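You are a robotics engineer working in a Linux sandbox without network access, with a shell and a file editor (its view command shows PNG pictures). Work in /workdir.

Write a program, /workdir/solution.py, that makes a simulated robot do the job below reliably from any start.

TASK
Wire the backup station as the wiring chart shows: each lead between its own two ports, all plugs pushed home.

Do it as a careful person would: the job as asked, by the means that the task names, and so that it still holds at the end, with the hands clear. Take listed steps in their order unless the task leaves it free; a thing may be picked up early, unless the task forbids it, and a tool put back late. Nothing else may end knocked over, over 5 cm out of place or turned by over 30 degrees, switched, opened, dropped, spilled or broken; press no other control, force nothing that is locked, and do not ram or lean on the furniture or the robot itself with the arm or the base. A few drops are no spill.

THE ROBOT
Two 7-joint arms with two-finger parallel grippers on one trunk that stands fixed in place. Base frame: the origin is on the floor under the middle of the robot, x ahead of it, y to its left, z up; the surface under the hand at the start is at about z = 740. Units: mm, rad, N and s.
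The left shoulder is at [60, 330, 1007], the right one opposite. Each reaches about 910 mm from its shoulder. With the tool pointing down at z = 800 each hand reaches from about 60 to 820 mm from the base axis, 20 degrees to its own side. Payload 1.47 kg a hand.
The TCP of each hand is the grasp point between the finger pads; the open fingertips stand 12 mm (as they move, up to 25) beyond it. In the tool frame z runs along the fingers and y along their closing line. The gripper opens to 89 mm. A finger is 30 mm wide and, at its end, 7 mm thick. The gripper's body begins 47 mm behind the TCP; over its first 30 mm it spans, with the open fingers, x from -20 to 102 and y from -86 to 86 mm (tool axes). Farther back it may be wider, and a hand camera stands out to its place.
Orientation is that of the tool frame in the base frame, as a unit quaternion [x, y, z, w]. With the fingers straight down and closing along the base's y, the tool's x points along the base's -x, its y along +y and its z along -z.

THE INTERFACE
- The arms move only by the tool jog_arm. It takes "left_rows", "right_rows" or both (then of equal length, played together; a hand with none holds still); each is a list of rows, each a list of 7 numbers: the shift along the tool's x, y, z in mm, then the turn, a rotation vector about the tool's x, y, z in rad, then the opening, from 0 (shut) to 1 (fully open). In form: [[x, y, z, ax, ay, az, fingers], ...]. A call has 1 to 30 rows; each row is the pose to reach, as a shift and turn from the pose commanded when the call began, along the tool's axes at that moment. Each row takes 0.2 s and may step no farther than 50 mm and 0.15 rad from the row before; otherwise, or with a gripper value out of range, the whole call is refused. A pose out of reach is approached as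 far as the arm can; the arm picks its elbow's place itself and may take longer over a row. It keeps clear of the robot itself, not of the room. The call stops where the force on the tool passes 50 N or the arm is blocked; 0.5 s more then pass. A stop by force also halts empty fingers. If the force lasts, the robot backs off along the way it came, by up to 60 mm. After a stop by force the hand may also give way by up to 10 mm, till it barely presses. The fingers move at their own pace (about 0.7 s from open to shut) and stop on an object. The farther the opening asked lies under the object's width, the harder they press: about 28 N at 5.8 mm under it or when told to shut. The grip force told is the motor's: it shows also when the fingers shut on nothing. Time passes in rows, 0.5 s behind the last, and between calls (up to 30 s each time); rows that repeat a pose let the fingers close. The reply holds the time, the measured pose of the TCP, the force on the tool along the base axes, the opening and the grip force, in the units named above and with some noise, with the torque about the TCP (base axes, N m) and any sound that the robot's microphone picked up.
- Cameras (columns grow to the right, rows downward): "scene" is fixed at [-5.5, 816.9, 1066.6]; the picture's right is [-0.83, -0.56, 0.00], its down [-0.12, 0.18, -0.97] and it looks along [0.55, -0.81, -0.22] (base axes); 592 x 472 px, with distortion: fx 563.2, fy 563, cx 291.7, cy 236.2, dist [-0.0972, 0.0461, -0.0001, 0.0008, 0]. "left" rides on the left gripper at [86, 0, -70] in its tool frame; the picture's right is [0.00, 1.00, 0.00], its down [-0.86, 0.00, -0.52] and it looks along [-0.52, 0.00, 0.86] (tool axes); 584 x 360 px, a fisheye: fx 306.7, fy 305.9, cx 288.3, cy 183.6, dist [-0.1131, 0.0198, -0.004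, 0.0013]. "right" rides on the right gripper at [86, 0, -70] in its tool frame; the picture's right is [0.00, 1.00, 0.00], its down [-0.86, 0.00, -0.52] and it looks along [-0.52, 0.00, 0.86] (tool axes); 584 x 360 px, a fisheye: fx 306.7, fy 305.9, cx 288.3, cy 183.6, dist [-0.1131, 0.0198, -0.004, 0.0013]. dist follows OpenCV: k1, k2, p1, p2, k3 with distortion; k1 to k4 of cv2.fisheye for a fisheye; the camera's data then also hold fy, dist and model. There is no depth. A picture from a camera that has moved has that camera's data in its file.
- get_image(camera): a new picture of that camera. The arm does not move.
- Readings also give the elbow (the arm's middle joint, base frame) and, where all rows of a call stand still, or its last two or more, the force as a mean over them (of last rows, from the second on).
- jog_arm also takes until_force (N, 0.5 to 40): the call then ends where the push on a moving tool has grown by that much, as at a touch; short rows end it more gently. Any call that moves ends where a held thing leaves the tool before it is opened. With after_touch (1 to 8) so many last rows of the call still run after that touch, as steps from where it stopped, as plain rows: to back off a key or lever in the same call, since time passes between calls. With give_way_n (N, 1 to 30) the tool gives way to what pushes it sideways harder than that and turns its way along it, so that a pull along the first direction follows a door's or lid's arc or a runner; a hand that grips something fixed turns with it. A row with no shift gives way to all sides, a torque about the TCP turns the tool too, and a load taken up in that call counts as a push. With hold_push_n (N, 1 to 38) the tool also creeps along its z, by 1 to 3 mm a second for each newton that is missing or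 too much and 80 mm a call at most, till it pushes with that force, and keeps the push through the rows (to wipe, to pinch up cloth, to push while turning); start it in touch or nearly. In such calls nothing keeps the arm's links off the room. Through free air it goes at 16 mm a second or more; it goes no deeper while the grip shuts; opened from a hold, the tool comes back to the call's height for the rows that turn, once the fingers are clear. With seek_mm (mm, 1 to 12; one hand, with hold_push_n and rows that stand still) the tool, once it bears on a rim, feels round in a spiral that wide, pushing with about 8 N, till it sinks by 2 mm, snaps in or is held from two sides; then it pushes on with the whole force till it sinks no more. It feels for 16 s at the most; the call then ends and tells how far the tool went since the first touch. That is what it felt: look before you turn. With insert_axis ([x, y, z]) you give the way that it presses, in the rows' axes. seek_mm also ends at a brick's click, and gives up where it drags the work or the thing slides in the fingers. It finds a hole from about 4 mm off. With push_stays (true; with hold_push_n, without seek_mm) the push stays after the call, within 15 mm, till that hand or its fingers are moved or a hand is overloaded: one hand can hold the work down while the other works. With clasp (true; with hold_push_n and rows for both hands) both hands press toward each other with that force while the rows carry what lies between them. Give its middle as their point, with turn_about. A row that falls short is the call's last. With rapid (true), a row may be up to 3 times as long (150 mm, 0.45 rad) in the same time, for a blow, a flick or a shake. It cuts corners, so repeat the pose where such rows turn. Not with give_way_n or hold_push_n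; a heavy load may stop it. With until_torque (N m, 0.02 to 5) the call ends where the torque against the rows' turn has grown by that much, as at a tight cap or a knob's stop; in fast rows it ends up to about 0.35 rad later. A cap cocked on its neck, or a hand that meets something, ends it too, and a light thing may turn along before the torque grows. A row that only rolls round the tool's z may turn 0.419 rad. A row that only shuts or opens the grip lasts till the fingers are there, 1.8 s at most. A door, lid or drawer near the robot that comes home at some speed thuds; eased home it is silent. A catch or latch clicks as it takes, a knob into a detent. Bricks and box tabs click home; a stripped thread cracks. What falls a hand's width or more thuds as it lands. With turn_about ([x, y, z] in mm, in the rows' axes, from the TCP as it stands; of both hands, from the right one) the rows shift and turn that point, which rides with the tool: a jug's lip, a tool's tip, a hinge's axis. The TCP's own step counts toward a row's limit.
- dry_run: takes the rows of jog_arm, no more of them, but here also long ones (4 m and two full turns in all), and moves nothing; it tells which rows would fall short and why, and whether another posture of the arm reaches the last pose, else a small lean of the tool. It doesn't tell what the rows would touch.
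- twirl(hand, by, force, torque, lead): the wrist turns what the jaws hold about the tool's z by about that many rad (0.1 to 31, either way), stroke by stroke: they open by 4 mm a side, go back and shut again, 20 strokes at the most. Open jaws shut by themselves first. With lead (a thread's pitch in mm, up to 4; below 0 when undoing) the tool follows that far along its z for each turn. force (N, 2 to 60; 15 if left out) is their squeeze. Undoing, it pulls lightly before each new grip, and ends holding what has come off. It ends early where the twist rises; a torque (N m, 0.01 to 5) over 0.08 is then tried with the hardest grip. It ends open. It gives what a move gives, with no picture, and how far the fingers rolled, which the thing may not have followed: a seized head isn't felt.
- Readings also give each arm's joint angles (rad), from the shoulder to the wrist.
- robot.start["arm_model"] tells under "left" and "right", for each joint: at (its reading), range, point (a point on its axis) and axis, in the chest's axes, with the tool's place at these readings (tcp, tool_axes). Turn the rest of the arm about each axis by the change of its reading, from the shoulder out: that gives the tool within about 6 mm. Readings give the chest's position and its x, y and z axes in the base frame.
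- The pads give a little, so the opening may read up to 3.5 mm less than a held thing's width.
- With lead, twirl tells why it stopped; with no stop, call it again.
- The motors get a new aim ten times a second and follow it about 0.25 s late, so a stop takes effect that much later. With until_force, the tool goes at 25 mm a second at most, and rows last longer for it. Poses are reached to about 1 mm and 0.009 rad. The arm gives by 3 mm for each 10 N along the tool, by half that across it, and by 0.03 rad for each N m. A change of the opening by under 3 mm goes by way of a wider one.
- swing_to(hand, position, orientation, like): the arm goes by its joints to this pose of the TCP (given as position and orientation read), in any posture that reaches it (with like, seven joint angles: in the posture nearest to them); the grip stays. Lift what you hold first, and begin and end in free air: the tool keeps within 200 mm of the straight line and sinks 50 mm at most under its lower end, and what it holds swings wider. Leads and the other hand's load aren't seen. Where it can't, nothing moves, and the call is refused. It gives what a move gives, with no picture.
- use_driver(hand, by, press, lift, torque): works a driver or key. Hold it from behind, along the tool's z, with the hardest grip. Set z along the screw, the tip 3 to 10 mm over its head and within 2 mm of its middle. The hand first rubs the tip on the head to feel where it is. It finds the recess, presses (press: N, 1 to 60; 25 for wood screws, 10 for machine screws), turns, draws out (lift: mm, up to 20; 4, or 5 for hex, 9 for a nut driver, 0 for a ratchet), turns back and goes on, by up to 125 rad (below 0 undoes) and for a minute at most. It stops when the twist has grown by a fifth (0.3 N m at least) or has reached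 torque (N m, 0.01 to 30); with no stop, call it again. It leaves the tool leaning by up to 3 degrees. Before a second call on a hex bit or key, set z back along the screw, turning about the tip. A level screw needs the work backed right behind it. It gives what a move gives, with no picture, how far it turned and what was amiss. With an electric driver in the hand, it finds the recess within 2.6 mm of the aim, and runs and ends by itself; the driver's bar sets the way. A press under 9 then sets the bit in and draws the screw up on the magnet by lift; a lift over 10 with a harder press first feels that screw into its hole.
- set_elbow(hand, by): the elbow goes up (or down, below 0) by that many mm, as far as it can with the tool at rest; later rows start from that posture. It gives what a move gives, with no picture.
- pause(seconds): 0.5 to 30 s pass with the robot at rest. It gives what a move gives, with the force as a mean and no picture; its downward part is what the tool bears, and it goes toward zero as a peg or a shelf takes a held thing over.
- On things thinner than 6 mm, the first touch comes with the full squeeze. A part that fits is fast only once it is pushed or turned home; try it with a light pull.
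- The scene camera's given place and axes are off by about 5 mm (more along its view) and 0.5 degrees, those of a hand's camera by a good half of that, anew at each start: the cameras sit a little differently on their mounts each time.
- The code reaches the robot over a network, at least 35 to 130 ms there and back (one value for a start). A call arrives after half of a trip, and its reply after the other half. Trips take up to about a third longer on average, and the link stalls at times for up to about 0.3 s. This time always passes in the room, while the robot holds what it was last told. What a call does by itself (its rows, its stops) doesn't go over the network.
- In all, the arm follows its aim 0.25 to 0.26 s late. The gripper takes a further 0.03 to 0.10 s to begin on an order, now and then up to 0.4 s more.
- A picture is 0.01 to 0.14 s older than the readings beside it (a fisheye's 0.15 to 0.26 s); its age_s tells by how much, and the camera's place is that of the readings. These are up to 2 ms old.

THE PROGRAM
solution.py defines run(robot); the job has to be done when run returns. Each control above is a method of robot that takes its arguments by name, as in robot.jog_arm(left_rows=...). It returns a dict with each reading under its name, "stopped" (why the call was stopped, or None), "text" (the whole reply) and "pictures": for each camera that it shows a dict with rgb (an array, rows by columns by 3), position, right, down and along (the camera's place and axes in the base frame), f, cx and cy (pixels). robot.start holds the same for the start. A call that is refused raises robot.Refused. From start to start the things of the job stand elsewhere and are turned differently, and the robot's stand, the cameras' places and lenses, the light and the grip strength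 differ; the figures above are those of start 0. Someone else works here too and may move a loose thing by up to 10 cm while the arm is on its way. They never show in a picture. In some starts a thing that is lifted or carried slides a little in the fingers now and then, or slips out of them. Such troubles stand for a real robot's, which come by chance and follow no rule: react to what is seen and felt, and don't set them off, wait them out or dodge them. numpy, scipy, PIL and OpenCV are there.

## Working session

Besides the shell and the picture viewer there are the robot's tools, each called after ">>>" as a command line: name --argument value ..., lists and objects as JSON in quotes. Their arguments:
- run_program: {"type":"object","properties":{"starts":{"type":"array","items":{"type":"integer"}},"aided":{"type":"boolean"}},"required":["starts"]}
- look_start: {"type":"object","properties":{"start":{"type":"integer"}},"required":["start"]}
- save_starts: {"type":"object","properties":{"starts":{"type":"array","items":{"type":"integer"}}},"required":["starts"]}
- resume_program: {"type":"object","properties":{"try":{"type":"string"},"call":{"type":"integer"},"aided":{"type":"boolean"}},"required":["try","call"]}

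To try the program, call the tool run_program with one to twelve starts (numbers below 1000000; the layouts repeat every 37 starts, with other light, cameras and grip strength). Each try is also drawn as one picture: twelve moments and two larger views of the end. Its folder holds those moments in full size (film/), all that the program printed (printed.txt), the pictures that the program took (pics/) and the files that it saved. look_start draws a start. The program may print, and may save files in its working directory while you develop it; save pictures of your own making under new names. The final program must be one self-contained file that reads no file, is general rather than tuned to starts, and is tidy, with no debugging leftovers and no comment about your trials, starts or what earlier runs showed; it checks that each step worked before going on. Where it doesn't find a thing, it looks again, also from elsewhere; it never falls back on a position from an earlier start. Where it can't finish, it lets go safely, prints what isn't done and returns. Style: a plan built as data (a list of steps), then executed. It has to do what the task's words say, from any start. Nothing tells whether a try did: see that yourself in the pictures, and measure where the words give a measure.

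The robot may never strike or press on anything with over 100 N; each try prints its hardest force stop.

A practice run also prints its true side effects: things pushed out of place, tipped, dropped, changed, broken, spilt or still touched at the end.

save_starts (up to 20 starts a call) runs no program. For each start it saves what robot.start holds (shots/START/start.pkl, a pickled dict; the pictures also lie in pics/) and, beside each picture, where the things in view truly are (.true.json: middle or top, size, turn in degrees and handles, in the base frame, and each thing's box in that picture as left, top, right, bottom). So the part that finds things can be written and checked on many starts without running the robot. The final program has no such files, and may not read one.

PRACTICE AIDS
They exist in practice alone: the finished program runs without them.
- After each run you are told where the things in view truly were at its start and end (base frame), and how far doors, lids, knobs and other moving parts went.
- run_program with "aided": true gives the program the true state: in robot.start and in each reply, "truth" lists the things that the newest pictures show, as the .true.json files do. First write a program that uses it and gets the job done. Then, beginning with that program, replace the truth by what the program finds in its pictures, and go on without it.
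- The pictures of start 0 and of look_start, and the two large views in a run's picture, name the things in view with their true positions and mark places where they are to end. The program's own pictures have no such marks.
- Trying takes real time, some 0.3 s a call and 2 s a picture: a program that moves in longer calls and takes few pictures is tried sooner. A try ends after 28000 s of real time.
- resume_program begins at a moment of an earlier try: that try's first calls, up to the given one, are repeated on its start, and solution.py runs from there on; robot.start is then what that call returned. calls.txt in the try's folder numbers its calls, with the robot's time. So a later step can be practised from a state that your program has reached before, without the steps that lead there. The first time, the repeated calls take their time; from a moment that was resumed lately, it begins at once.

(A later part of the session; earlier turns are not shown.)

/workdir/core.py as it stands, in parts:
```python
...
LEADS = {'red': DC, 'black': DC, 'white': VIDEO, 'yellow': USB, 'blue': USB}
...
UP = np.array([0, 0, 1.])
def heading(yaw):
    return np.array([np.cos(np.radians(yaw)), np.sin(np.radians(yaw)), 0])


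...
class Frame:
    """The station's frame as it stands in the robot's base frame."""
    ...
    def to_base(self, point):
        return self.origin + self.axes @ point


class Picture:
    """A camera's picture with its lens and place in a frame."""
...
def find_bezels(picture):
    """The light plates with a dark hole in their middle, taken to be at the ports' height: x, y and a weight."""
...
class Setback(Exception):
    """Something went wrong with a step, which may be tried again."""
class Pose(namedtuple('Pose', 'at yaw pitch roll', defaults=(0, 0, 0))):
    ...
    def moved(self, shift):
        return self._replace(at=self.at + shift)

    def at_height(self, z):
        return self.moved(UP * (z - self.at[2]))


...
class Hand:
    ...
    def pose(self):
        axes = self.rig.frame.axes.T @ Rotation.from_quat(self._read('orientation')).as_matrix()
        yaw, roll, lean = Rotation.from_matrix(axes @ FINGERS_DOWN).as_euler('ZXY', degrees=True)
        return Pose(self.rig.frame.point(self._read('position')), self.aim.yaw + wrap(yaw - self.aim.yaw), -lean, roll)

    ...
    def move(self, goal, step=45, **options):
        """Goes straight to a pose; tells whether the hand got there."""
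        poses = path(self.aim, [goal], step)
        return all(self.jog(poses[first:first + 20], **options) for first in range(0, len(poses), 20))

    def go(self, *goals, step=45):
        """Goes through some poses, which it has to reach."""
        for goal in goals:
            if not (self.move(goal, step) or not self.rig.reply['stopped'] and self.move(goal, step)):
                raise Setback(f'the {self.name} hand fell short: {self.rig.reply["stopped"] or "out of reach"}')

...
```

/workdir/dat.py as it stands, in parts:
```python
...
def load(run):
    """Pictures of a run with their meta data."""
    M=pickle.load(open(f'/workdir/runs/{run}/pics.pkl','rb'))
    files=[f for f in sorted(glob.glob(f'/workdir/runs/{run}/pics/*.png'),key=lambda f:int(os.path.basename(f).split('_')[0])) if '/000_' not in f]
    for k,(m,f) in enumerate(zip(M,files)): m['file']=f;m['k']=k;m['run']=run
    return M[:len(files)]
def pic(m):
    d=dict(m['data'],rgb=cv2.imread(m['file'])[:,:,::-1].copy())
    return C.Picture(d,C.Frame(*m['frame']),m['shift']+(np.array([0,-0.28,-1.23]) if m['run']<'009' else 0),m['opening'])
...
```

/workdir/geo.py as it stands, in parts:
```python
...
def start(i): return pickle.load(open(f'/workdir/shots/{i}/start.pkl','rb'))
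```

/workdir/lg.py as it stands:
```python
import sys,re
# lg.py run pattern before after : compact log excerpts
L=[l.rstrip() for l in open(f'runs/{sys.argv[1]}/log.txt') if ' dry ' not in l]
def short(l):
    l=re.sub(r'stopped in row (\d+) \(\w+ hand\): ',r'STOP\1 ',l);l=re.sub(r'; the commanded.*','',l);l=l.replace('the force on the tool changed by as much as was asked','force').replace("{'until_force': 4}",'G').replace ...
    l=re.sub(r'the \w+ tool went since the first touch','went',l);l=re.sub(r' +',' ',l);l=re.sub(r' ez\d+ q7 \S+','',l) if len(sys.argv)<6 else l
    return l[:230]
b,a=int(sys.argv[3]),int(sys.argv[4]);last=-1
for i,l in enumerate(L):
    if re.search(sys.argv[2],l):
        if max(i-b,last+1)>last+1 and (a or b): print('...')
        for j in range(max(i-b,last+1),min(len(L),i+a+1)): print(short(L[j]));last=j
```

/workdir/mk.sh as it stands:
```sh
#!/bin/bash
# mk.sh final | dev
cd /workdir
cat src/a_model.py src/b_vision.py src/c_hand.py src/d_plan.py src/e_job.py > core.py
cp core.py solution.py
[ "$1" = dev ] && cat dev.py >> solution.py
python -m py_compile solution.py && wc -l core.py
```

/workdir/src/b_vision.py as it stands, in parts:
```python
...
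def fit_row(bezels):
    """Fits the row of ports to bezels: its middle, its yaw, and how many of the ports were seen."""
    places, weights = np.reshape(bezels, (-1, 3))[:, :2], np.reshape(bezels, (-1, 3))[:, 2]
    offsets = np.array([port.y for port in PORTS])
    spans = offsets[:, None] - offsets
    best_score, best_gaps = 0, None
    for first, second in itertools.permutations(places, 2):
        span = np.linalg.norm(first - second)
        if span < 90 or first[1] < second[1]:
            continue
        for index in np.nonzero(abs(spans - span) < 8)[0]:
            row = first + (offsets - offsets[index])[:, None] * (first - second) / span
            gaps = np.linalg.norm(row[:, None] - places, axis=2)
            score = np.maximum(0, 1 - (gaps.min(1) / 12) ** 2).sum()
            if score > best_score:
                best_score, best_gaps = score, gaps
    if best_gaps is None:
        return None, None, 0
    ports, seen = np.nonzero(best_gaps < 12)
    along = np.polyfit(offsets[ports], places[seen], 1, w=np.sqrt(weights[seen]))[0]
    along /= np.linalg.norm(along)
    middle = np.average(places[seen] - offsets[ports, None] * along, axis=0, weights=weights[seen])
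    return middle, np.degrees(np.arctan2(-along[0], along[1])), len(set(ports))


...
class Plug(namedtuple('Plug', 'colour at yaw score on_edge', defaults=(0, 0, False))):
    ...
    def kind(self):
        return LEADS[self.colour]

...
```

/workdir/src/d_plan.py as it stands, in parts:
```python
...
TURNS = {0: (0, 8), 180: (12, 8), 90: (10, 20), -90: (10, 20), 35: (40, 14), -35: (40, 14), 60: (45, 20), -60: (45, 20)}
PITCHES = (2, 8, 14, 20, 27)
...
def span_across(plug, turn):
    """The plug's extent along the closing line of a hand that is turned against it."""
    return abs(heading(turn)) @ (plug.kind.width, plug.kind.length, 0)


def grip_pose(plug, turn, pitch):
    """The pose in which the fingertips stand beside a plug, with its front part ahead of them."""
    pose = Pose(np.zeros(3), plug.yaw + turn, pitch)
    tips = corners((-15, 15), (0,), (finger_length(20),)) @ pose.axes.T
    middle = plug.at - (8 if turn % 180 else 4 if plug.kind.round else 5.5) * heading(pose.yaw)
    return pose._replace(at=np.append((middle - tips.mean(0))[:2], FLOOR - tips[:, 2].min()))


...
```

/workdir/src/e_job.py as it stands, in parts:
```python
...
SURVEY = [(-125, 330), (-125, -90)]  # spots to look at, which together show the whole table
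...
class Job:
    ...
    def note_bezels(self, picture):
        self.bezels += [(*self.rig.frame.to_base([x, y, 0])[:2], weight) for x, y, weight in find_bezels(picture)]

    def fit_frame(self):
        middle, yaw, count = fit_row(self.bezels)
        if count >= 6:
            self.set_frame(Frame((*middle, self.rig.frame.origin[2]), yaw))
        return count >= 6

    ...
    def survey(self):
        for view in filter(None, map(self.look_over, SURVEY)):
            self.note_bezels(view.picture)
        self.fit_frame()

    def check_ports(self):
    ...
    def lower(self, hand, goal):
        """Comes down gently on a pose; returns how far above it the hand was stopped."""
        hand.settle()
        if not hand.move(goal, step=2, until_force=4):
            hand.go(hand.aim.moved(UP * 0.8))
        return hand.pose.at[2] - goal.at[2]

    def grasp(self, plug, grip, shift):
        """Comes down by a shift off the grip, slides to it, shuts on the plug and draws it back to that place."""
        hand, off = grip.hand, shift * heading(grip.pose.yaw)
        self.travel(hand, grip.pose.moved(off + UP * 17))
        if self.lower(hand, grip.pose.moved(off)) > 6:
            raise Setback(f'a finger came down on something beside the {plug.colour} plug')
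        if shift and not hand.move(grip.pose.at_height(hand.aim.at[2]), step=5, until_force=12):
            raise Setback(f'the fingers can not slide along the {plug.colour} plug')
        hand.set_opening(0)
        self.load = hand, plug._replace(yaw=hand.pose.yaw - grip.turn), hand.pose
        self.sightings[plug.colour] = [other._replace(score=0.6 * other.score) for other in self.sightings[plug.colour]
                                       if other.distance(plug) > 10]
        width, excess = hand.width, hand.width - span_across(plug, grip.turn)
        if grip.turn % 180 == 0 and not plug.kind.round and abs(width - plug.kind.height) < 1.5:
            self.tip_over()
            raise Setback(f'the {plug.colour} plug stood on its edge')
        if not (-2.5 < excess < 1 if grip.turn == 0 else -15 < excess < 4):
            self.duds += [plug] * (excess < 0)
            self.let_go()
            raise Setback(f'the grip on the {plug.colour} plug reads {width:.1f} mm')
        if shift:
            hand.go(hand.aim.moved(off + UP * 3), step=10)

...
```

View /workdir/v/a.png

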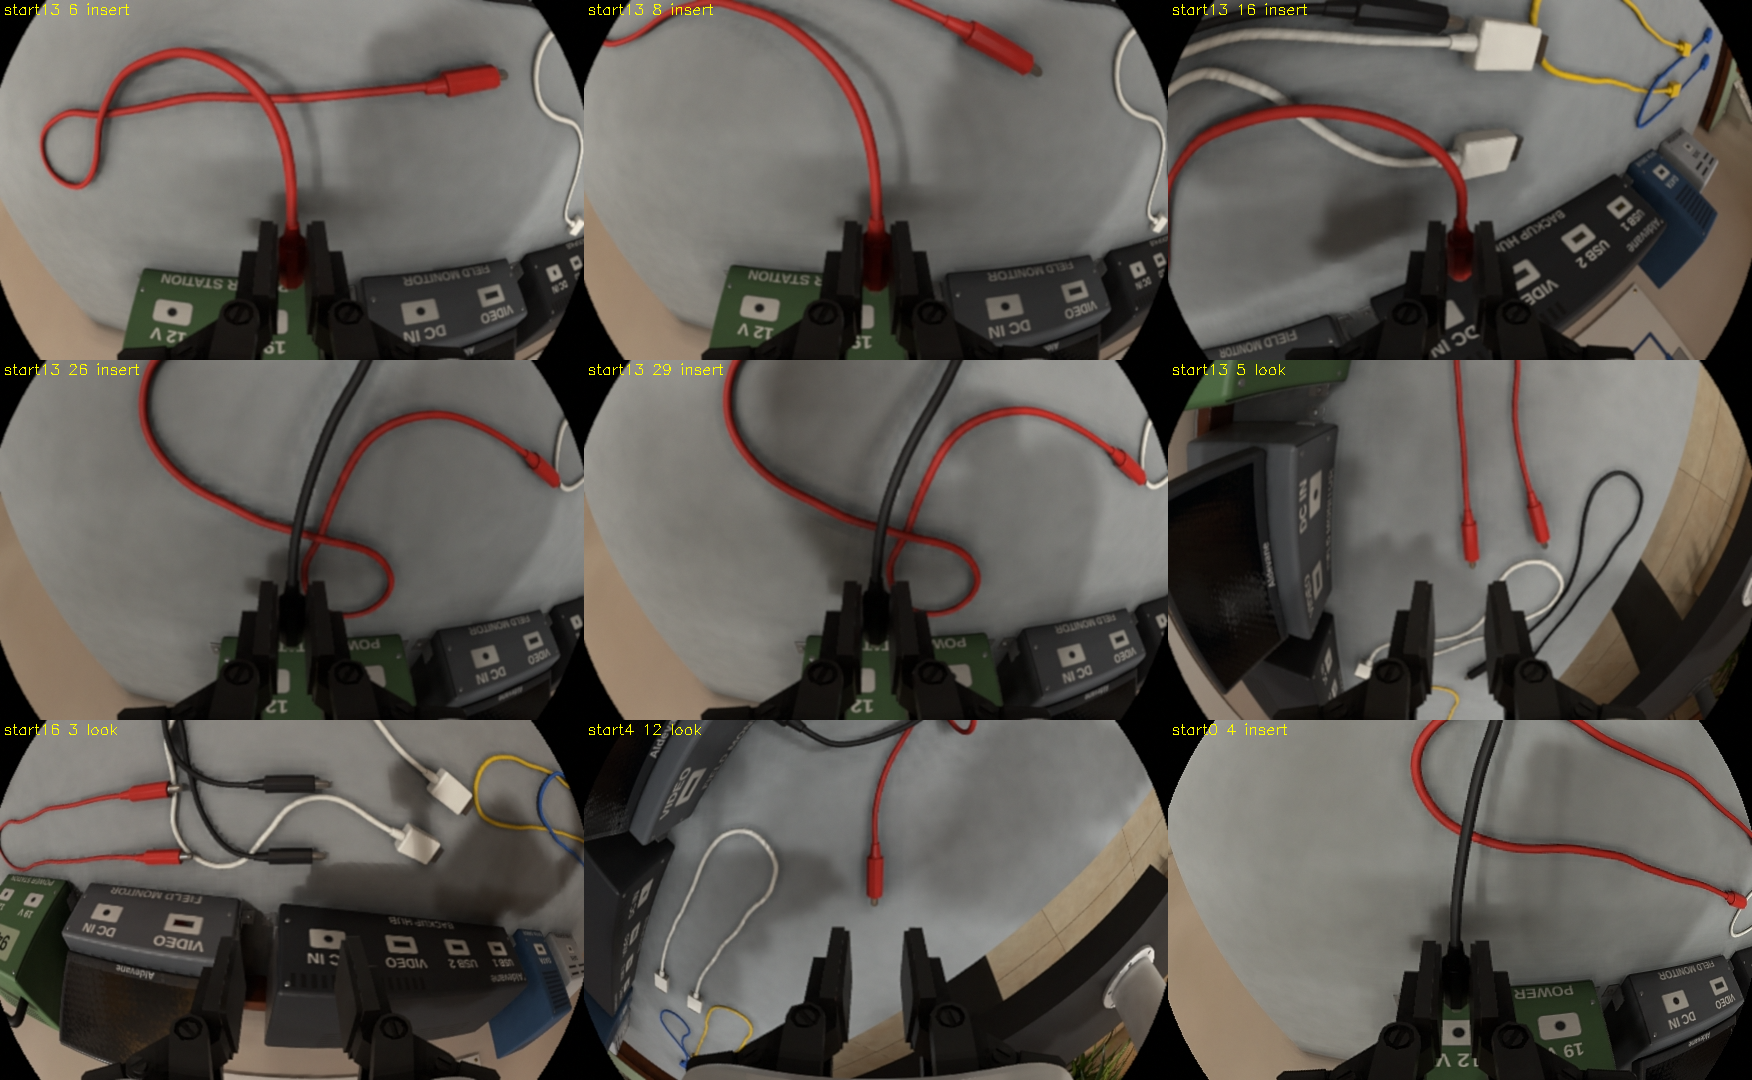

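```bash
cd /workdir; cat > t8.py <<'E'
from dat import *
import sys
M=load(sys.argv[1])
for k in (0,1,2,3,4,6):
    m=M[k];p=pic(m);F=C.Frame(*m['frame'])
    print(k,[(np.round(F.to_base([x,y,0])[:2],1).tolist(),round(w,3)) for x,y,w in C.find_bezels(p)])
S=pickle.load(open('shots/13/start.pkl','rb'))
for n,d in S['pictures'].items():
    p=C.Picture(d,C.Frame());print(n,[(round(x,1),round(y,1),round(w,4)) for x,y,w in C.find_bezels(p)])
E
python t8.py 009_start13 | sed 's/np.float64//g'; cat t4.py | head -40
```

```text
0 [([695.8, 153.1], (0.0)), ([698.7, -309.6], (0.0)), ([698.3, -239.5], (0.0))]
1 [([694.6, 52.4], (0.0)), ([694.9, -9.2], (0.0)), ([694.2, 153.6], (0.0)), ([695.2, -70.5], (0.0)), ([696.6, -307.8], (0.0)), ([696.2, -238.3], (0.0)), ([695.5, -132.0], (0.0))]
2 [([695.8, 156.1], (0.001)), ([695.9, -6.6], (0.0)), ([695.7, -68.0], (0.0)), ([696.3, -235.2], (0.0)), ([696.0, -129.6], (0.0))]
3 [([699.4, 49.6], (0.0)), ([698.4, -73.9], (0.001)), ([697.4, -136.1], (0.001)), ([697.0, -242.4], (0.001)), ([700.5, 151.8], (0.0)), ([695.2, -415.7], (0.0)), ([694.5, -477.4], (0.0))]
4 [([697.3, -74.0], (0.0)), ([695.7, -413.1], (0.004)), ([697.9, 48.9], (0.0)), ([697.7, -12.3], (0.0)), ([697.1, -135.3], (0.001)), ([696.4, -310.4], (0.009)), ([695.3, -474.3], (0.002)), ([698.8, 150.6], (0.0))]
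6 [([695.8, -312.1], (0.001)), ([694.4, -474.7], (0.001)), ([750.7, -55.5], (0.0)), ([697.0, -77.0], (0.0)), ([696.4, -242.6], (0.0)), ([697.1, -137.1], (0.0))]
scene [((683.0), (67.3), (0.0)), ((683.3), (5.5), (0.0)), ((683.9), (-56.1), (0.0)), ((718.8), (-171.5), (0.0)), ((682.2), (167.9), (0.0)), ((684.4), (-118.1), (0.0)), ((685.4), (-224.6), (0.0)), ((685.6), (-293.2), (0.0)), ((686.7), (-398.1), (0.0)), ((686.9), (-460.4), (0.0))]
right [((700.2), (-73.8), (0.0002)), ((701.2), (50.0), (0.0001)), ((701.6), (151.2), (0.0)), ((699.1), (-241.6), (0.0002)), ((699.3), (-311.1), (0.0002)), ((700.0), (-135.3), (0.0002)), ((698.5), (-414.7), (0.0002))]
left [((694.5), (53.2), (0.0002)), ((694.7), (154.9), (0.0002)), ((694.9), (-8.6), (0.0002)), ((695.3), (-70.5), (0.0002)), ((695.8), (-238.6), (0.0001))]
from dat import *
TY=np.array([375,255,153,91,29,-33,-140,-210,-314,-376])
D=[]
for run,o in(('008_start0',(548.7,0)),('008_start15',(548.7,50)),('008_start16',(598.7,50)),('008_start19',(698.7,-50)),('008_start24',(698.7,-100))):
    M=load(run)
    for m in M:
        m['frame']=((*o,740),0);p=pic(m)
        for x,y,w in C.find_bezels(p):
            k=abs(TY-y).argmin()
            if abs(x)<15 and abs(y-TY[k])<10: D.append((x,y-TY[k],w,*(np.array([x,y])-p.eye[:2])/(p.eye[2]-36),p.eye[2],k,int(run[9:])*2+(m['hand']=='left'),m['stack'][0]=='insert'))
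D=np.array(D);print(len(D))
for name,sel in(('all',D[:,2]>0),('insert',D[:,8]>0),('look',D[:,8]==0)):
    d=D[sel]
    print(name,len(d),'x vs slope',np.polyfit(d[:,3],d[:,0],1),'y vs slope',np.polyfit(d[:,4],d[:,1],1),d[:,:2].std(0))
for g in np.unique(D[:,7]):
    for ins in (0,1):
        d=D[(D[:,7]==g)&(D[:,8]==ins)]
        if len(d)>3:
            c=np.polyfit(d[:,4],d[:,1],1);print(g,ins,len(d),'x',d[:,0].mean().round(1),d[:,0].std().round(1),'y slope,off',c,'res',(d[:,1]-np.polyval(c,d[:,4])).std().round(1))
for k in range(10):
    d=D[D[:,6]==k];print(k,len(d),d[:,:2].mean(0),d[:,:2].std(0))
```

```bash
cd /workdir; ls runs; for r in runs/00[5-9]*; do [ -f $r/log.txt ] && python lg.py $(basename $r) '^grasp.*turn-?90' 0 6 | grep -v '^\.\.\.' | awk -v r=$r '/^grasp/{print r,$0; n=0; next} /^ #/{l=$0; print "   " $0}' | cut -c1-170 | tail -22; done | head -90
```

```text
003_start0
004_start0
005_start0
005_start1
005_start15
006_start10
006_start15
006_start17
006_start6
007_start15
007_start17
007_start6
008_start0
008_start12
008_start15
008_start16
008_start19
008_start24
009_start0
009_start13
009_start16
009_start4
runs/009_start13 grasp red@[ -33. -195.]/104/s0.74 Grip(right [ -49. -199. 29.2]y14p20r0 turn-90 home=None) 0
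    #25 t56.6 r [ -47.6 -198.8 94.2]y14p20r0 F[-1. -0. -1.] w39.7
    #26 t57.8 r [ -48.5 -199.1 45. ]y14p20r0 F[-0. -0. 1.] w39.7
    #27 t60.2 r [ -48.3 -199.5 28.3]y14p20r0 F[0. 0. 1.] w39.7 G
    #28 t61.8 r [ -48.4 -199.3 29.3]y14p20r0 F[0. 0. 2.] w30.0
    #29 t66.4 r [-128.4 -199.4 29.3]y14p20r0 F[0. 0. 1.] w30.0 {'until_force': 12}
runs/009_start13 grasp white@[-22. -2.]/78/s0.53 Grip(right [-38.1 1.4 29.2]y-12p20r0 turn-90 home=None) 0
    #190 t459.8 r [-38. 1.9 95.2]y-12p20r0 F[-0. 1. 0.] w39.9
    #191 t460.8 r [-38.4 2.7 47. ]y-12p20r0 F[-0. 0. 1.] w39.9
    #192 t463.2 r [-38.2 1.2 29.7]y-12p20r0 F[ 0. -0. 0.] w39.9 G
    #193 t464.4 r [-38.3 1.3 29.6]y-12p20r-0 F[-0. 0. 0.] w30.3
    #194 t468.5 r [-115.1 1.2 30.1]y-12p20r-0 F[-0. 0. -0.] w30.3 {'until_force': 12}
runs/009_start16 grasp black@[-48. -69.]/98/s0.69 Grip(left [-64.3 -71.3 29.2]y8p20r0 turn-90 home=None) 0
    #21 t57.9 l [-63.1 -71.9 94.7]y8p20r0 F[ 0. -0. 1.] w45.8
    #22 t58.9 l [-65.3 -71.7 43.4]y8p20r0 F[ 1. 0. -1.] w45.8
    #23 t59.7 l [-63.6 -72.7 47. ]y8p20r-0 F[-0. 1. -0.] w45.8
    #24 t62.1 l [-63.2 -71.8 30.9]y8p20r-0 F[-1. -0. 0.] w45.8 G
    #25 t63.4 l [-63.7 -71.7 30. ]y8p20r-0 F[-0. -0. -1.] w0.0 STOP2 the held thing left the tool
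runs/009_start4 grasp red@[ -47. -166.]/120/s0.74 Grip(right [ -61.3 -174.2 29.2]y-330p20r0 turn-90 home=None) 0
    #44 t99.1 r [ -61.6 -173.9 95.3]y-330p20r-0 F[ 1. -1. 0.] w39.9
    #45 t100.0 r [ -61.7 -173.9 46.5]y-330p20r-0 F[ 0. 0. -0.] w39.9
    #46 t102.4 r [ -60.5 -174.6 28.5]y-330p20r-0 F[ 1. -0. 0.] w39.9 G
    #47 t103.5 r [ -60.3 -174.5 29. ]y-330p20r-0 F[-0. -0. 3.] w29.9
    #48 t106.6 r [-113. -174.6 28.8]y-330p20r-0 F[ 1. 0. -0.] w29.9 {'until_force': 12}
```

```bash
cd /workdir; python - <<'E'
import json,glob
f=sorted(glob.glob('shots/0/pics/*scene*.true.json'))[0]
T=json.load(open(f));T=T['things'] if isinstance(T,dict) else T
for t in T[:9]: print({k:v for k,v in t.items() if k!='box'})
E
python lg.py 009_start0 '^grasp|!!|^insert|^put_down|^draw' 0 0 | cut -c1-170; python lg.py 009_start4 '^grasp|!!|^insert|^put_down|^draw' 0 0 | cut -c1-170; python lg.py 009_start0 'seek' 1 1 | cut -c1-200
```

```text
{'name': 'blue lead', 'centre': [454.0, 259.0, 742.0], 'corners': [[412.0, 371.0, 745.0], [444.0, 162.0, 742.0], [483.0, 163.0, 742.0], [465.0, 378.0, 745.0]], 'top_z': 745.0}
{'name': 'blue plug', 'centre': [409.0, 393.0, 745.0], 'size': [17.0, 11.0, 49.0], 'yaw': 8.0, 'tilt': 90, 'foot_top_z': [740.0, 751.0]}
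{'name': 'blue plug', 'centre': [462.0, 400.0, 745.0], 'size': [17.0, 11.0, 49.0], 'yaw': 8.0, 'tilt': 90, 'foot_top_z': [740.0, 751.0]}
{'name': 'yellow lead', 'centre': [383.0, 116.0, 743.0], 'corners': [[326.0, 37.0, 742.0], [362.0, 24.0, 742.0], [449.0, 224.0, 745.0], [396.0, 217.0, 745.0]], 'top_z': 746.0}
{'name': 'yellow plug', 'centre': [393.0, 239.0, 745.0], 'size': [17.0, 11.0, 49.0], 'yaw': 8.0, 'tilt': 90, 'foot_top_z': [740.0, 751.0]}
{'name': 'yellow plug', 'centre': [446.0, 247.0, 745.0], 'size': [17.0, 11.0, 49.0], 'yaw': 8.0, 'tilt': 90, 'foot_top_z': [740.0, 751.0]}
{'name': 'white lead', 'centre': [473.0, -30.0, 742.0], 'corners': [[418.0, 77.0, 745.0], [475.0, -126.0, 742.0], [516.0, -118.0, 742.0], [470.0, 90.0, 745.0]], 'top_z': 745.0}
{'name': 'white plug', 'centre': [412.0, 98.0, 745.0], 'size': [21.0, 11.0, 49.0], 'yaw': 15.0, 'tilt': 90, 'foot_top_z': [740.0, 751.0]}
{'name': 'white plug', 'centre': [465.0, 112.0, 745.0], 'size': [21.0, 11.0, 49.0], 'yaw': 15.0, 'tilt': 90, 'foot_top_z': [740.0, 751.0]}
grasp black@[-171. -98.]/74/s0.80 Grip(right [-173.1 -105.2 27.4]y-286p8r0 turn0 home=[ -22.5 -376. 57.4]y-360p8r0) 0
insert power station 12 V Grip(right [-173.1 -105.2 27.4]y-286p8r0 turn0 home=[ -22.5 -376. 57.4]y-360p8r0)
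grasp black@[-223. -85.]/78/s0.78 Grip(right [-225.1 -94.8 28.5]y-282p14r0 turn0 home=[ -25. -210. 58.5]y-360p14r0) 0
insert monitor DC IN Grip(right [-225.1 -94.8 28.5]y-282p14r0 turn0 home=[ -25. -210. 58.5]y-360p14r0)
grasp red@[ -74. -157.]/82/s0.79 Grip(right [ -75. -164.4 27.4]y-278p8r0 turn0 home=[ -22.5 -314. 57.4]y-360p8r0) 0
insert power station 19 V Grip(right [ -75. -164.4 27.4]y-278p8r0 turn0 home=[ -22.5 -314. 57.4]y-360p8r0)
grasp red@[-129. -152.]/72/s0.78 Grip(left [-131.3 -159.1 27.4]y72p8r0 turn0 home=[-22.5 -33. 57.4]y0p8r0) 0
insert hub DC IN Grip(left [-131.3 -159.1 27.4]y72p8r0 turn0 home=[-22.5 -33. 57.4]y0p8r0)
grasp white@[-82. 109.]/106/s0.74 Grip(left [-78.8 97.9 28.5]y106p14r0 turn0 home=[ -26.5 -140. 59. ]y0p14r0) 0
insert monitor VIDEO Grip(left [-78.8 97.9 28.5]y106p14r0 turn0 home=[ -26.5 -140. 59. ]y0p14r0)
grasp white@[-132. 92.]/108/s0.70 Grip(left [-129.2 83.5 27.4]y108p8r0 turn0 home=[-24. 29. 57.9]y0p8r0) -20
insert hub VIDEO Grip(left [-129.2 83.5 27.4]y108p8r0 turn0 home=[-24. 29. 57.9]y0p8r0)
grasp yellow@[-100. 244.]/98/s0.76 Grip(left [-98.8 235.1 27.4]y98p8r0 turn0 home=[-24. 153. 57.9]y0p8r0) 0
insert hub USB 1 Grip(left [-98.8 235.1 27.4]y98p8r0 turn0 home=[-24. 153. 57.9]y0p8r0)
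grasp yellow@[-153. 237.]/96/s0.75 Grip(left [-152.1 228.1 27.4]y96p8r0 turn0 home=[-24. 255. 57.9]y0p8r0) 0
insert desk drive DATA Grip(left [-152.1 228.1 27.4]y96p8r0 turn0 home=[-24. 255. 57.9]y0p8r0)
grasp blue@[-83. 397.]/98/s0.77 Grip(left [-81.8 388.1 27.4]y98p8r0 turn0 home=[-24. 91. 57.9]y0p8r0) 0
insert hub USB 2 Grip(left [-81.8 388.1 27.4]y98p8r0 turn0 home=[-24. 91. 57.9]y0p8r0)
grasp blue@[-136. 388.]/98/s0.76 Grip(left [-134.8 379.1 27.4]y98p8r0 turn0 home=[-24. 375. 57.9]y0p8r0) 0
insert card station DATA Grip(left [-134.8 379.1 27.4]y98p8r0 turn0 home=[-24. 375. 57.9]y0p8r0)
grasp black@[-154. -122.]/118/s0.80 Grip(right [-150.5 -128.6 27.4]y-242p8r0 turn0 home=[ -22.5 -376. 57.4]y-360p8r0) 0
insert power station 12 V Grip(right [-150.5 -128.6 27.4]y-242p8r0 turn0 home=[ -22.5 -376. 57.4]y-360p8r0)
grasp red@[ -47. -166.]/120/s0.74 Grip(right [ -61.3 -174.2 29.2]y-330p20r0 turn-90 home=None) 0
draw_out None
grasp black@[-174. -198.]/116/s0.79 Grip(right [-169.6 -207. 28.5]y-244p14r0 turn0 home=[ -25. -210. 58.5]y-360p14r0) 0
insert monitor DC IN Grip(right [-169.6 -207. 28.5]y-244p14r0 turn0 home=[ -25. -210. 58.5]y-360p14r0)
grasp red@[ -80. -167.]/122/s0.79 Grip(right [ -76.1 -173.3 27.4]y-238p8r0 turn0 home=[ -22.5 -314. 57.4]y-360p8r0) 0
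insert power station 19 V Grip(right [ -76.1 -173.3 27.4]y-238p8r0 turn0 home=[ -22.5 -314. 57.4]y-360p8r0)
grasp red@[-136. -167.]/134/s0.78 Grip(left [-130.8 -172.4 27.4]y134p8r0 turn0 home=[-22.5 -33. 57.4]y0p8r0) 0
...
 #34 t79.0 r [ -43.6 -378.6 56.6]y-360p8r-0 F[-1. 1. -0.] w12.0
 #35 t82.6 r [ -25. -376.8 58.2]y-360p6r1 F[-1. -0. 1.] w12.0 {seek5} went: [8.9, 0.8, 1.9] heard: snap STOP5 sank
 #36 t83.8 r [ -25. -376.8 58.2]y-360p6r1 F[-0. -1. 1.] w23.4
...
 #60 t141.1 r [ -45.2 -209.4 59. ]y-360p14r0 F[-0. 0. 1.] w12.2
 #61 t145.2 r [ -26.1 -210.1 59.3]y-360p10r-0 F[-1. -0. -1.] w12.2 {seek5} went: [7.6, 0.1, 0.7] heard: snap STOP5 sank
 #62 t146.4 r [ -26.1 -210.1 59.3]y-360p10r-0 F[-1. 0. 0.] w22.3
...
 #81 t176.8 r [ -41.3 -314.8 60.2]y-360p8r-0 F[0. 0. 0.] w11.9
 #82 t180.9 r [ -22.4 -314.6 60.5]y-360p4r0 F[ 0. 1. -1.] w11.9 {seek5} went: [8.1, 0.1, 0.9] heard: snap STOP5 sank
 #83 t182.1 r [ -22.4 -314.6 60.5]y-360p4r0 F[ 1. 0. -0.] w22.6
...
 #106 t234.4 l [-42.4 -32.8 56.1]y-0p8r0 F[-1. 1. 0.] w12.0
 #107 t238.7 l [-22.5 -33.4 57.7]y-0p5r0 F[-1. 0. 0.] w12.0 {seek5} went: [7.2, -0.1, 1.5] heard: snap STOP5 sank
 #108 t239.8 l [-22.5 -33.4 57.7]y-0p5r0 F[ 1. -0. -0.] w22.9
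...
 #125 t272.1 l [ -44.4 -139.5 59.2]y0p14r0 F[-0. 0. -0.] w21.4
 #126 t276.3 l [ -28.2 -140.6 61.7]y-1p11r1 F[-0. -1. 0.] w21.4 {seek5} went: [7.7, 0.3, 1.7] heard: snap STOP5 sank
 #127 t277.5 l [ -28.2 -140.6 61.7]y-1p11r1 F[ 0. -0. -0.] w32.1
...
 #150 t324.0 l [-43.3 28.5 58.9]y-0p8r0 F[ 0. -0. 0.] w20.9
 #151 t340.8 l [-26.6 30.2 60.8]y-1p5r-2 F[-0. -0. 0.] w20.9 {seek5} went: [7.5, 2.1, 2.2] heard: snap STOP5 sank
 #152 t342.0 l [-26.5 30.2 60.8]y-1p5r-2 F[-1. 0. 0.] w32.0
...
 #170 t372.5 l [-42. 152.3 59.1]y0p8r-0 F[-0. -0. 0.] w17.0
 #171 t376.5 l [-24.8 152.6 60.7]y-0p4r0 F[ 0. 0. -0.] w17.0 {seek5} went: [7.9, 0.8, 1.9] heard: snap STOP5 sank
 #172 t377.7 l [-24.8 152.6 60.7]y-0p4r0 F[1. 1. 0.] w28.0
...
 #194 t414.2 l [-43. 257.8 57.7]y0p8r0 F[-0. 1. 0.] w16.9
 #195 t420.3 l [-25.3 254.4 59.9]y-0p4r1 F[-1. -0. -1.] w16.9 {seek5} went: [10.0, -2.6, 3.8] heard: snap STOP5 sank
 #196 t421.5 l [-25.3 254.4 59.9]y-0p4r1 F[ 0. 1. -0.] w27.9
...
 #214 t450.7 l [-41.8 91.3 56.1]y0p8r-0 F[0. 1. 0.] w17.2
 #215 t454.9 l [-25.3 90.8 58.6]y-1p5r0 F[-1. -1. -1.] w17.2 {seek5} went: [7.9, -0.1, 1.7] heard: snap STOP5 sank
 #216 t456.0 l [-25.3 90.8 58.6]y-1p5r0 F[-0. 0. -0.] w27.7
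...
 #237 t491.5 l [-42.2 375.8 59. ]y-0p8r-0 F[-0. -1. -1.] w17.3
 #238 t495.6 l [-24.2 374.5 59.7]y-0p5r-0 F[-0. -0. -2.] w17.3 {seek5} went: [7.6, 0.0, 1.7] heard: snap STOP5 sank
 #239 t496.8 l [-24.2 374.5 59.7]y-0p5r-0 F[-0. 1. -1.] w27.9
```

```bash
cd /workdir; python - <<'E'
import re
def sub(f,a,b):
    s=open(f).read(); assert s.count(a)==1,(f,a,s.count(a)); open(f,'w').write(s.replace(a,b))
sub('src/b_vision.py',"score = np.maximum(0, 1 - (gaps.min(1) / 12) ** 2).sum()","score = (np.maximum(0, 1 - (gaps / 12) ** 2) * weights ** 0.125).max(1).sum()")
sub('src/e_job.py',"""        for view in filter(None, map(self.look_over, SURVEY)):
            self.note_bezels(view.picture)
        self.fit_frame()
""","""        first_guess = self.rig.frame
        self.sightings = {colour: [] for colour in LEADS}
        for view in filter(None, map(self.look_over, SURVEY)):
            self.note_bezels(view.picture)
        if not self.fit_frame() or np.linalg.norm(self.rig.frame.origin - first_guess.origin) > 6:
            raise Setback('the row of ports is not where it seemed to be')
""")
sub('src/e_job.py',"""        if not hand.move(goal, step=2, until_force=4):
            hand.go(hand.aim.moved(UP * 0.8))
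        return hand.pose.at[2] - goal.at[2]
""","""        arrived = hand.move(goal, step=2, until_force=4)
        if arrived and hand.pose.at[2] > goal.at[2] + 0.8:
            hand.aim = goal.at_height(hand.pose.at[2])
            arrived = hand.move(goal, step=1, until_force=4)
        if not arrived:
            hand.go(hand.aim.moved(UP * 0.8))
        return hand.pose.at[2] - goal.at[2]
""")
sub('src/e_job.py',"""        if not (-2.5 < excess < 1 if grip.turn == 0 else -15 < excess < 4):
            self.duds += [plug] * (excess < 0)
""","""        if not (-2.5 < excess < 1.6 if grip.turn == 0 else -15 < excess < 4):
            if excess < 0:
                self.duds.append(plug)
""")
sub('src/d_plan.py',"middle = plug.at - (8 if turn % 180 else 4 if plug.kind.round else 5.5) * heading(pose.yaw)","middle = plug.at - (4 if plug.kind.round and not turn % 180 else 5.5) * heading(pose.yaw)")
E
./mk.sh dev; cat t2.py | head -40; python t2.py 2>&1 | tail -40 | cut -c1-200
```

```text
1175 core.py
import core as C, numpy as np, pickle, time
from geo import start
class Rb:
    Refused=Exception
    def __init__(s,i): s.start=start(i)
L=pickle.load(open('lay.pkl','rb'))
CH={'red':(8,5),'black':(9,7),'white':(6,4),'yellow':(2,1),'blue':(3,0)}
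chart={C.PORTS[k]:c for c,ks in CH.items() for k in ks}
J=C.Job(Rb(0))
for i in range(37):
    J.rig.frame=C.Frame((*L[i]['o'],740),L[i]['yaw']);out=[];t=time.time()
    for h in J.hands: h.aim=C.Pose(np.zeros(3))
    S={col:sorted([C.Plug(c,np.r_[p[:2],5.5]-1.7*C.heading(y),y) for c,p,y in L[i]['plugs'] if c==col],key=lambda p:-p.at[0]) for col in CH}
    for col,ports in CH.items():
        for p,k in zip(S[col],ports):
            port=C.PORTS[k]
            det=50+min(C.direct_cost(J.hands,p._replace(at=np.array([-150,port.y,5.5]),yaw=0),port,C.FIXTURES),100)
            g=sorted([(c+det*(not g.home),g) for c,g in C.grips(J.hands,p,port,C.FIXTURES)],key=lambda o:o[0])
            if not g: out.append('NONE');continue
            c,g=g[0]
            out.append(g.hand.name[0]+(f"{g.pose.pitch}{'w' if abs(g.pose.yaw)>180 else ''}{'r%d'%g.home.roll if g.home.roll else ''}" if g.home else f'[{g.turn}]')+(f'*{c-det*(not g.home):.0f}' if c-det*(not g.home)>30 else ''))
    print(i,''.join(c[0] if c!='black' else 'k' for c in C.lead_order(chart,S)),' '.join(out))
print(time.time()-t)
0 krwyb r8w l8 r8w l14 l14 l8 l8 l8 l8 l8
1 krwyb r8w l8 r8w r14w l[-90] l8 l8 l8 l[-90] l8
2 krwyb l[-90] l8 r8w l14 l[-90] l8 l8 l8 l8 l8
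3 krwyb r8w l8 r8w r14 l14*41 l8 l8 l8 l8 l8
4 krwyb l[-90] l2 r8w r14w l[-90] l8 l8 l8 l8 l8
5 rkwyb r8w l8 r8w l14 l14 l8 l8 l8 l[180] l2
6 krwyb r[-90] r8w r8w r14w l[-90] l8 l8 l8 l2 l8
7 krwyb r8w r8w r8w r14w l[-90] l8 l8 l8 l[-90] l8
8 krwyb r8w l8 r8w r14w l[-90] l8 l8 l8 l8 l8
9 krwyb l14 l8 r8w l14 l[-90] l2 l8 l8 l2 l8
10 rkwyb l[-90] l8 r8w l14 l[-90] l8 l[-90] l8 l8 l8
11 krwyb r8w l8 r8w l14 l[-90] l8 l8 l8 l[180] l[-90]
12 krwby l14r-15 l8 l20r-30*56 l14 l14 l8 l8 l8 l[-90] l8
13 rkwyb r[-90] r8w r8w r14w NONE r8w l8 l8 l8 l8
14 rkwyb r8w r8w r8w r14w r8w*52 l8 l8 l8 l8 l8
15 krwyb l[-90] l8 r8w l14 l[-90] l8 l8 l8 l8 l8
16 krwyb l[-90] l8 l[-90] l14 l14 l8 l8 l8 l8 l8
17 rkwyb l[-90] l8 r8 l14 l14 l8 l8 l8 l8 l8
18 rkwyb r8w l8 r8w l14 l14 l8 l8 l8 l[-90] l8
19 krwyb r8w r8w r8w r14w l[-90] l8 l8 l8 l8 l8
20 rkwyb r8w l8 r8w l14 l[-90] l8 l8 l8 l[-90] l8
21 krwyb r8w r8w l[-90] r14w l[-90] l8 l8 l8 l[-90] l8
22 krwyb r8w r8w r8w r14w r8w*54 l8 l8 l8 l14*39 l8
23 rkwyb l[-90] l2 r8w r14w l14 l8 l8 l8 l[180] l[-90]
24 rkwyb r[-90] r8w r8w r14w l[-90] r8w l8 l8 l[180] l[180]
25 rkwyb r14w r8w r8w r14w l[-90] l8 l8 l8 l[180] l8
26 krwyb l[-90] l2 r8w r14w NONE l8 l8 l8 l[-90] l8
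27 rkwyb l[-90] l2 r8 l14 l14 l8 l8 l8 l8 l8
28 krwyb r8w l8 r8w l14 l[-90] l8 l8 l8 l8 l8
29 krwyb r[-90] r8w r8w r14w l[-90] l8 l8 l8 l8 l8
30 krwyb r8w l8 r8w r14w l[-90] l2 l8 l8 l[180] l8
31 rkwyb r8w*33 r8w r8w r14w r14w l8 l8 l8 l[180] l[-90]
32 krwyb r8w l2 r8w r14w r14*39 l8 l8 l8 l2 l8
33 rkwyb r14w*48 l8 r8w l14 l[-90] l8 l8 l8 l14 l8
34 krwyb r8w l2 r8 r14 l[-90] l8 l8 l8 l2 l8
35 rkwyb r8w l8 r8w r14w l[-90] l8 l8 l8 l[180] l8
36 krwyb l[-90] r8w r8w r14w r14w r8 l8 l8 l[-90] l8
3.9527575969696045
```

```bash
cd /workdir; cat > ed.py <<'E'
def sub(f,a,b):
    f='/workdir/src/'+[n for n in ('a_model.py','b_vision.py','c_hand.py','d_plan.py','e_job.py') if n[0]==f][0]
    s=open(f).read(); assert s.count(a)==1,(f,a,s.count(a)); open(f,'w').write(s.replace(a,b))
E
python - <<'E'
from ed import sub
sub('d','''def grip_pose(plug, turn, pitch):
    """The pose in which the fingertips stand beside a plug, with its front part ahead of them."""''','''def grip_pose(plug, turn, pitch, back):
    """The pose in which the fingertips stand beside a plug, a little behind its middle and then farther back."""''')
sub('d',"middle = plug.at - (4 if plug.kind.round and not turn % 180 else 5.5) * heading(pose.yaw)","middle = plug.at - (back + (4 if plug.kind.round else 5.5)) * heading(pose.yaw)")
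sub('d',"""    for turn, pitch in itertools.product(turns, PITCHES):
        pose, opening = grip_pose(plug, turn, pitch), span_across(plug, turn) + 10
""","""    for turn, pitch, back in itertools.product(turns, PITCHES, (0, 3)):
        if back and turn % 180 == 0:
            continue
        pose, opening = grip_pose(plug, turn, pitch, back), span_across(plug, turn) + 10
""")
sub('d',"cost = TURNS[turn][0] + abs(pitch - TURNS[turn][1]) + 4 * max(0, 9 - room)","cost = TURNS[turn][0] + abs(pitch - TURNS[turn][1]) + 3 * back + 4 * max(0, 9 - room)")
E
./mk.sh dev; python t2.py 2>&1 | grep -E '^(13|26|15|16) |NONE' | cut -c1-200
```

```text
1177 core.py
13 rkwyb r[-90] r8w r8w r14w l[-90]*48 r8w l8 l8 l8 l8
15 krwyb l[-90] l8 r8w l14 l[-90] l8 l8 l8 l8 l8
16 krwyb l[-90] l8 l[-90] l14 l14 l8 l8 l8 l8 l8
26 krwyb l[-90] l2 r8w r14w l[-90]*48 l8 l8 l8 l[-90] l8
```

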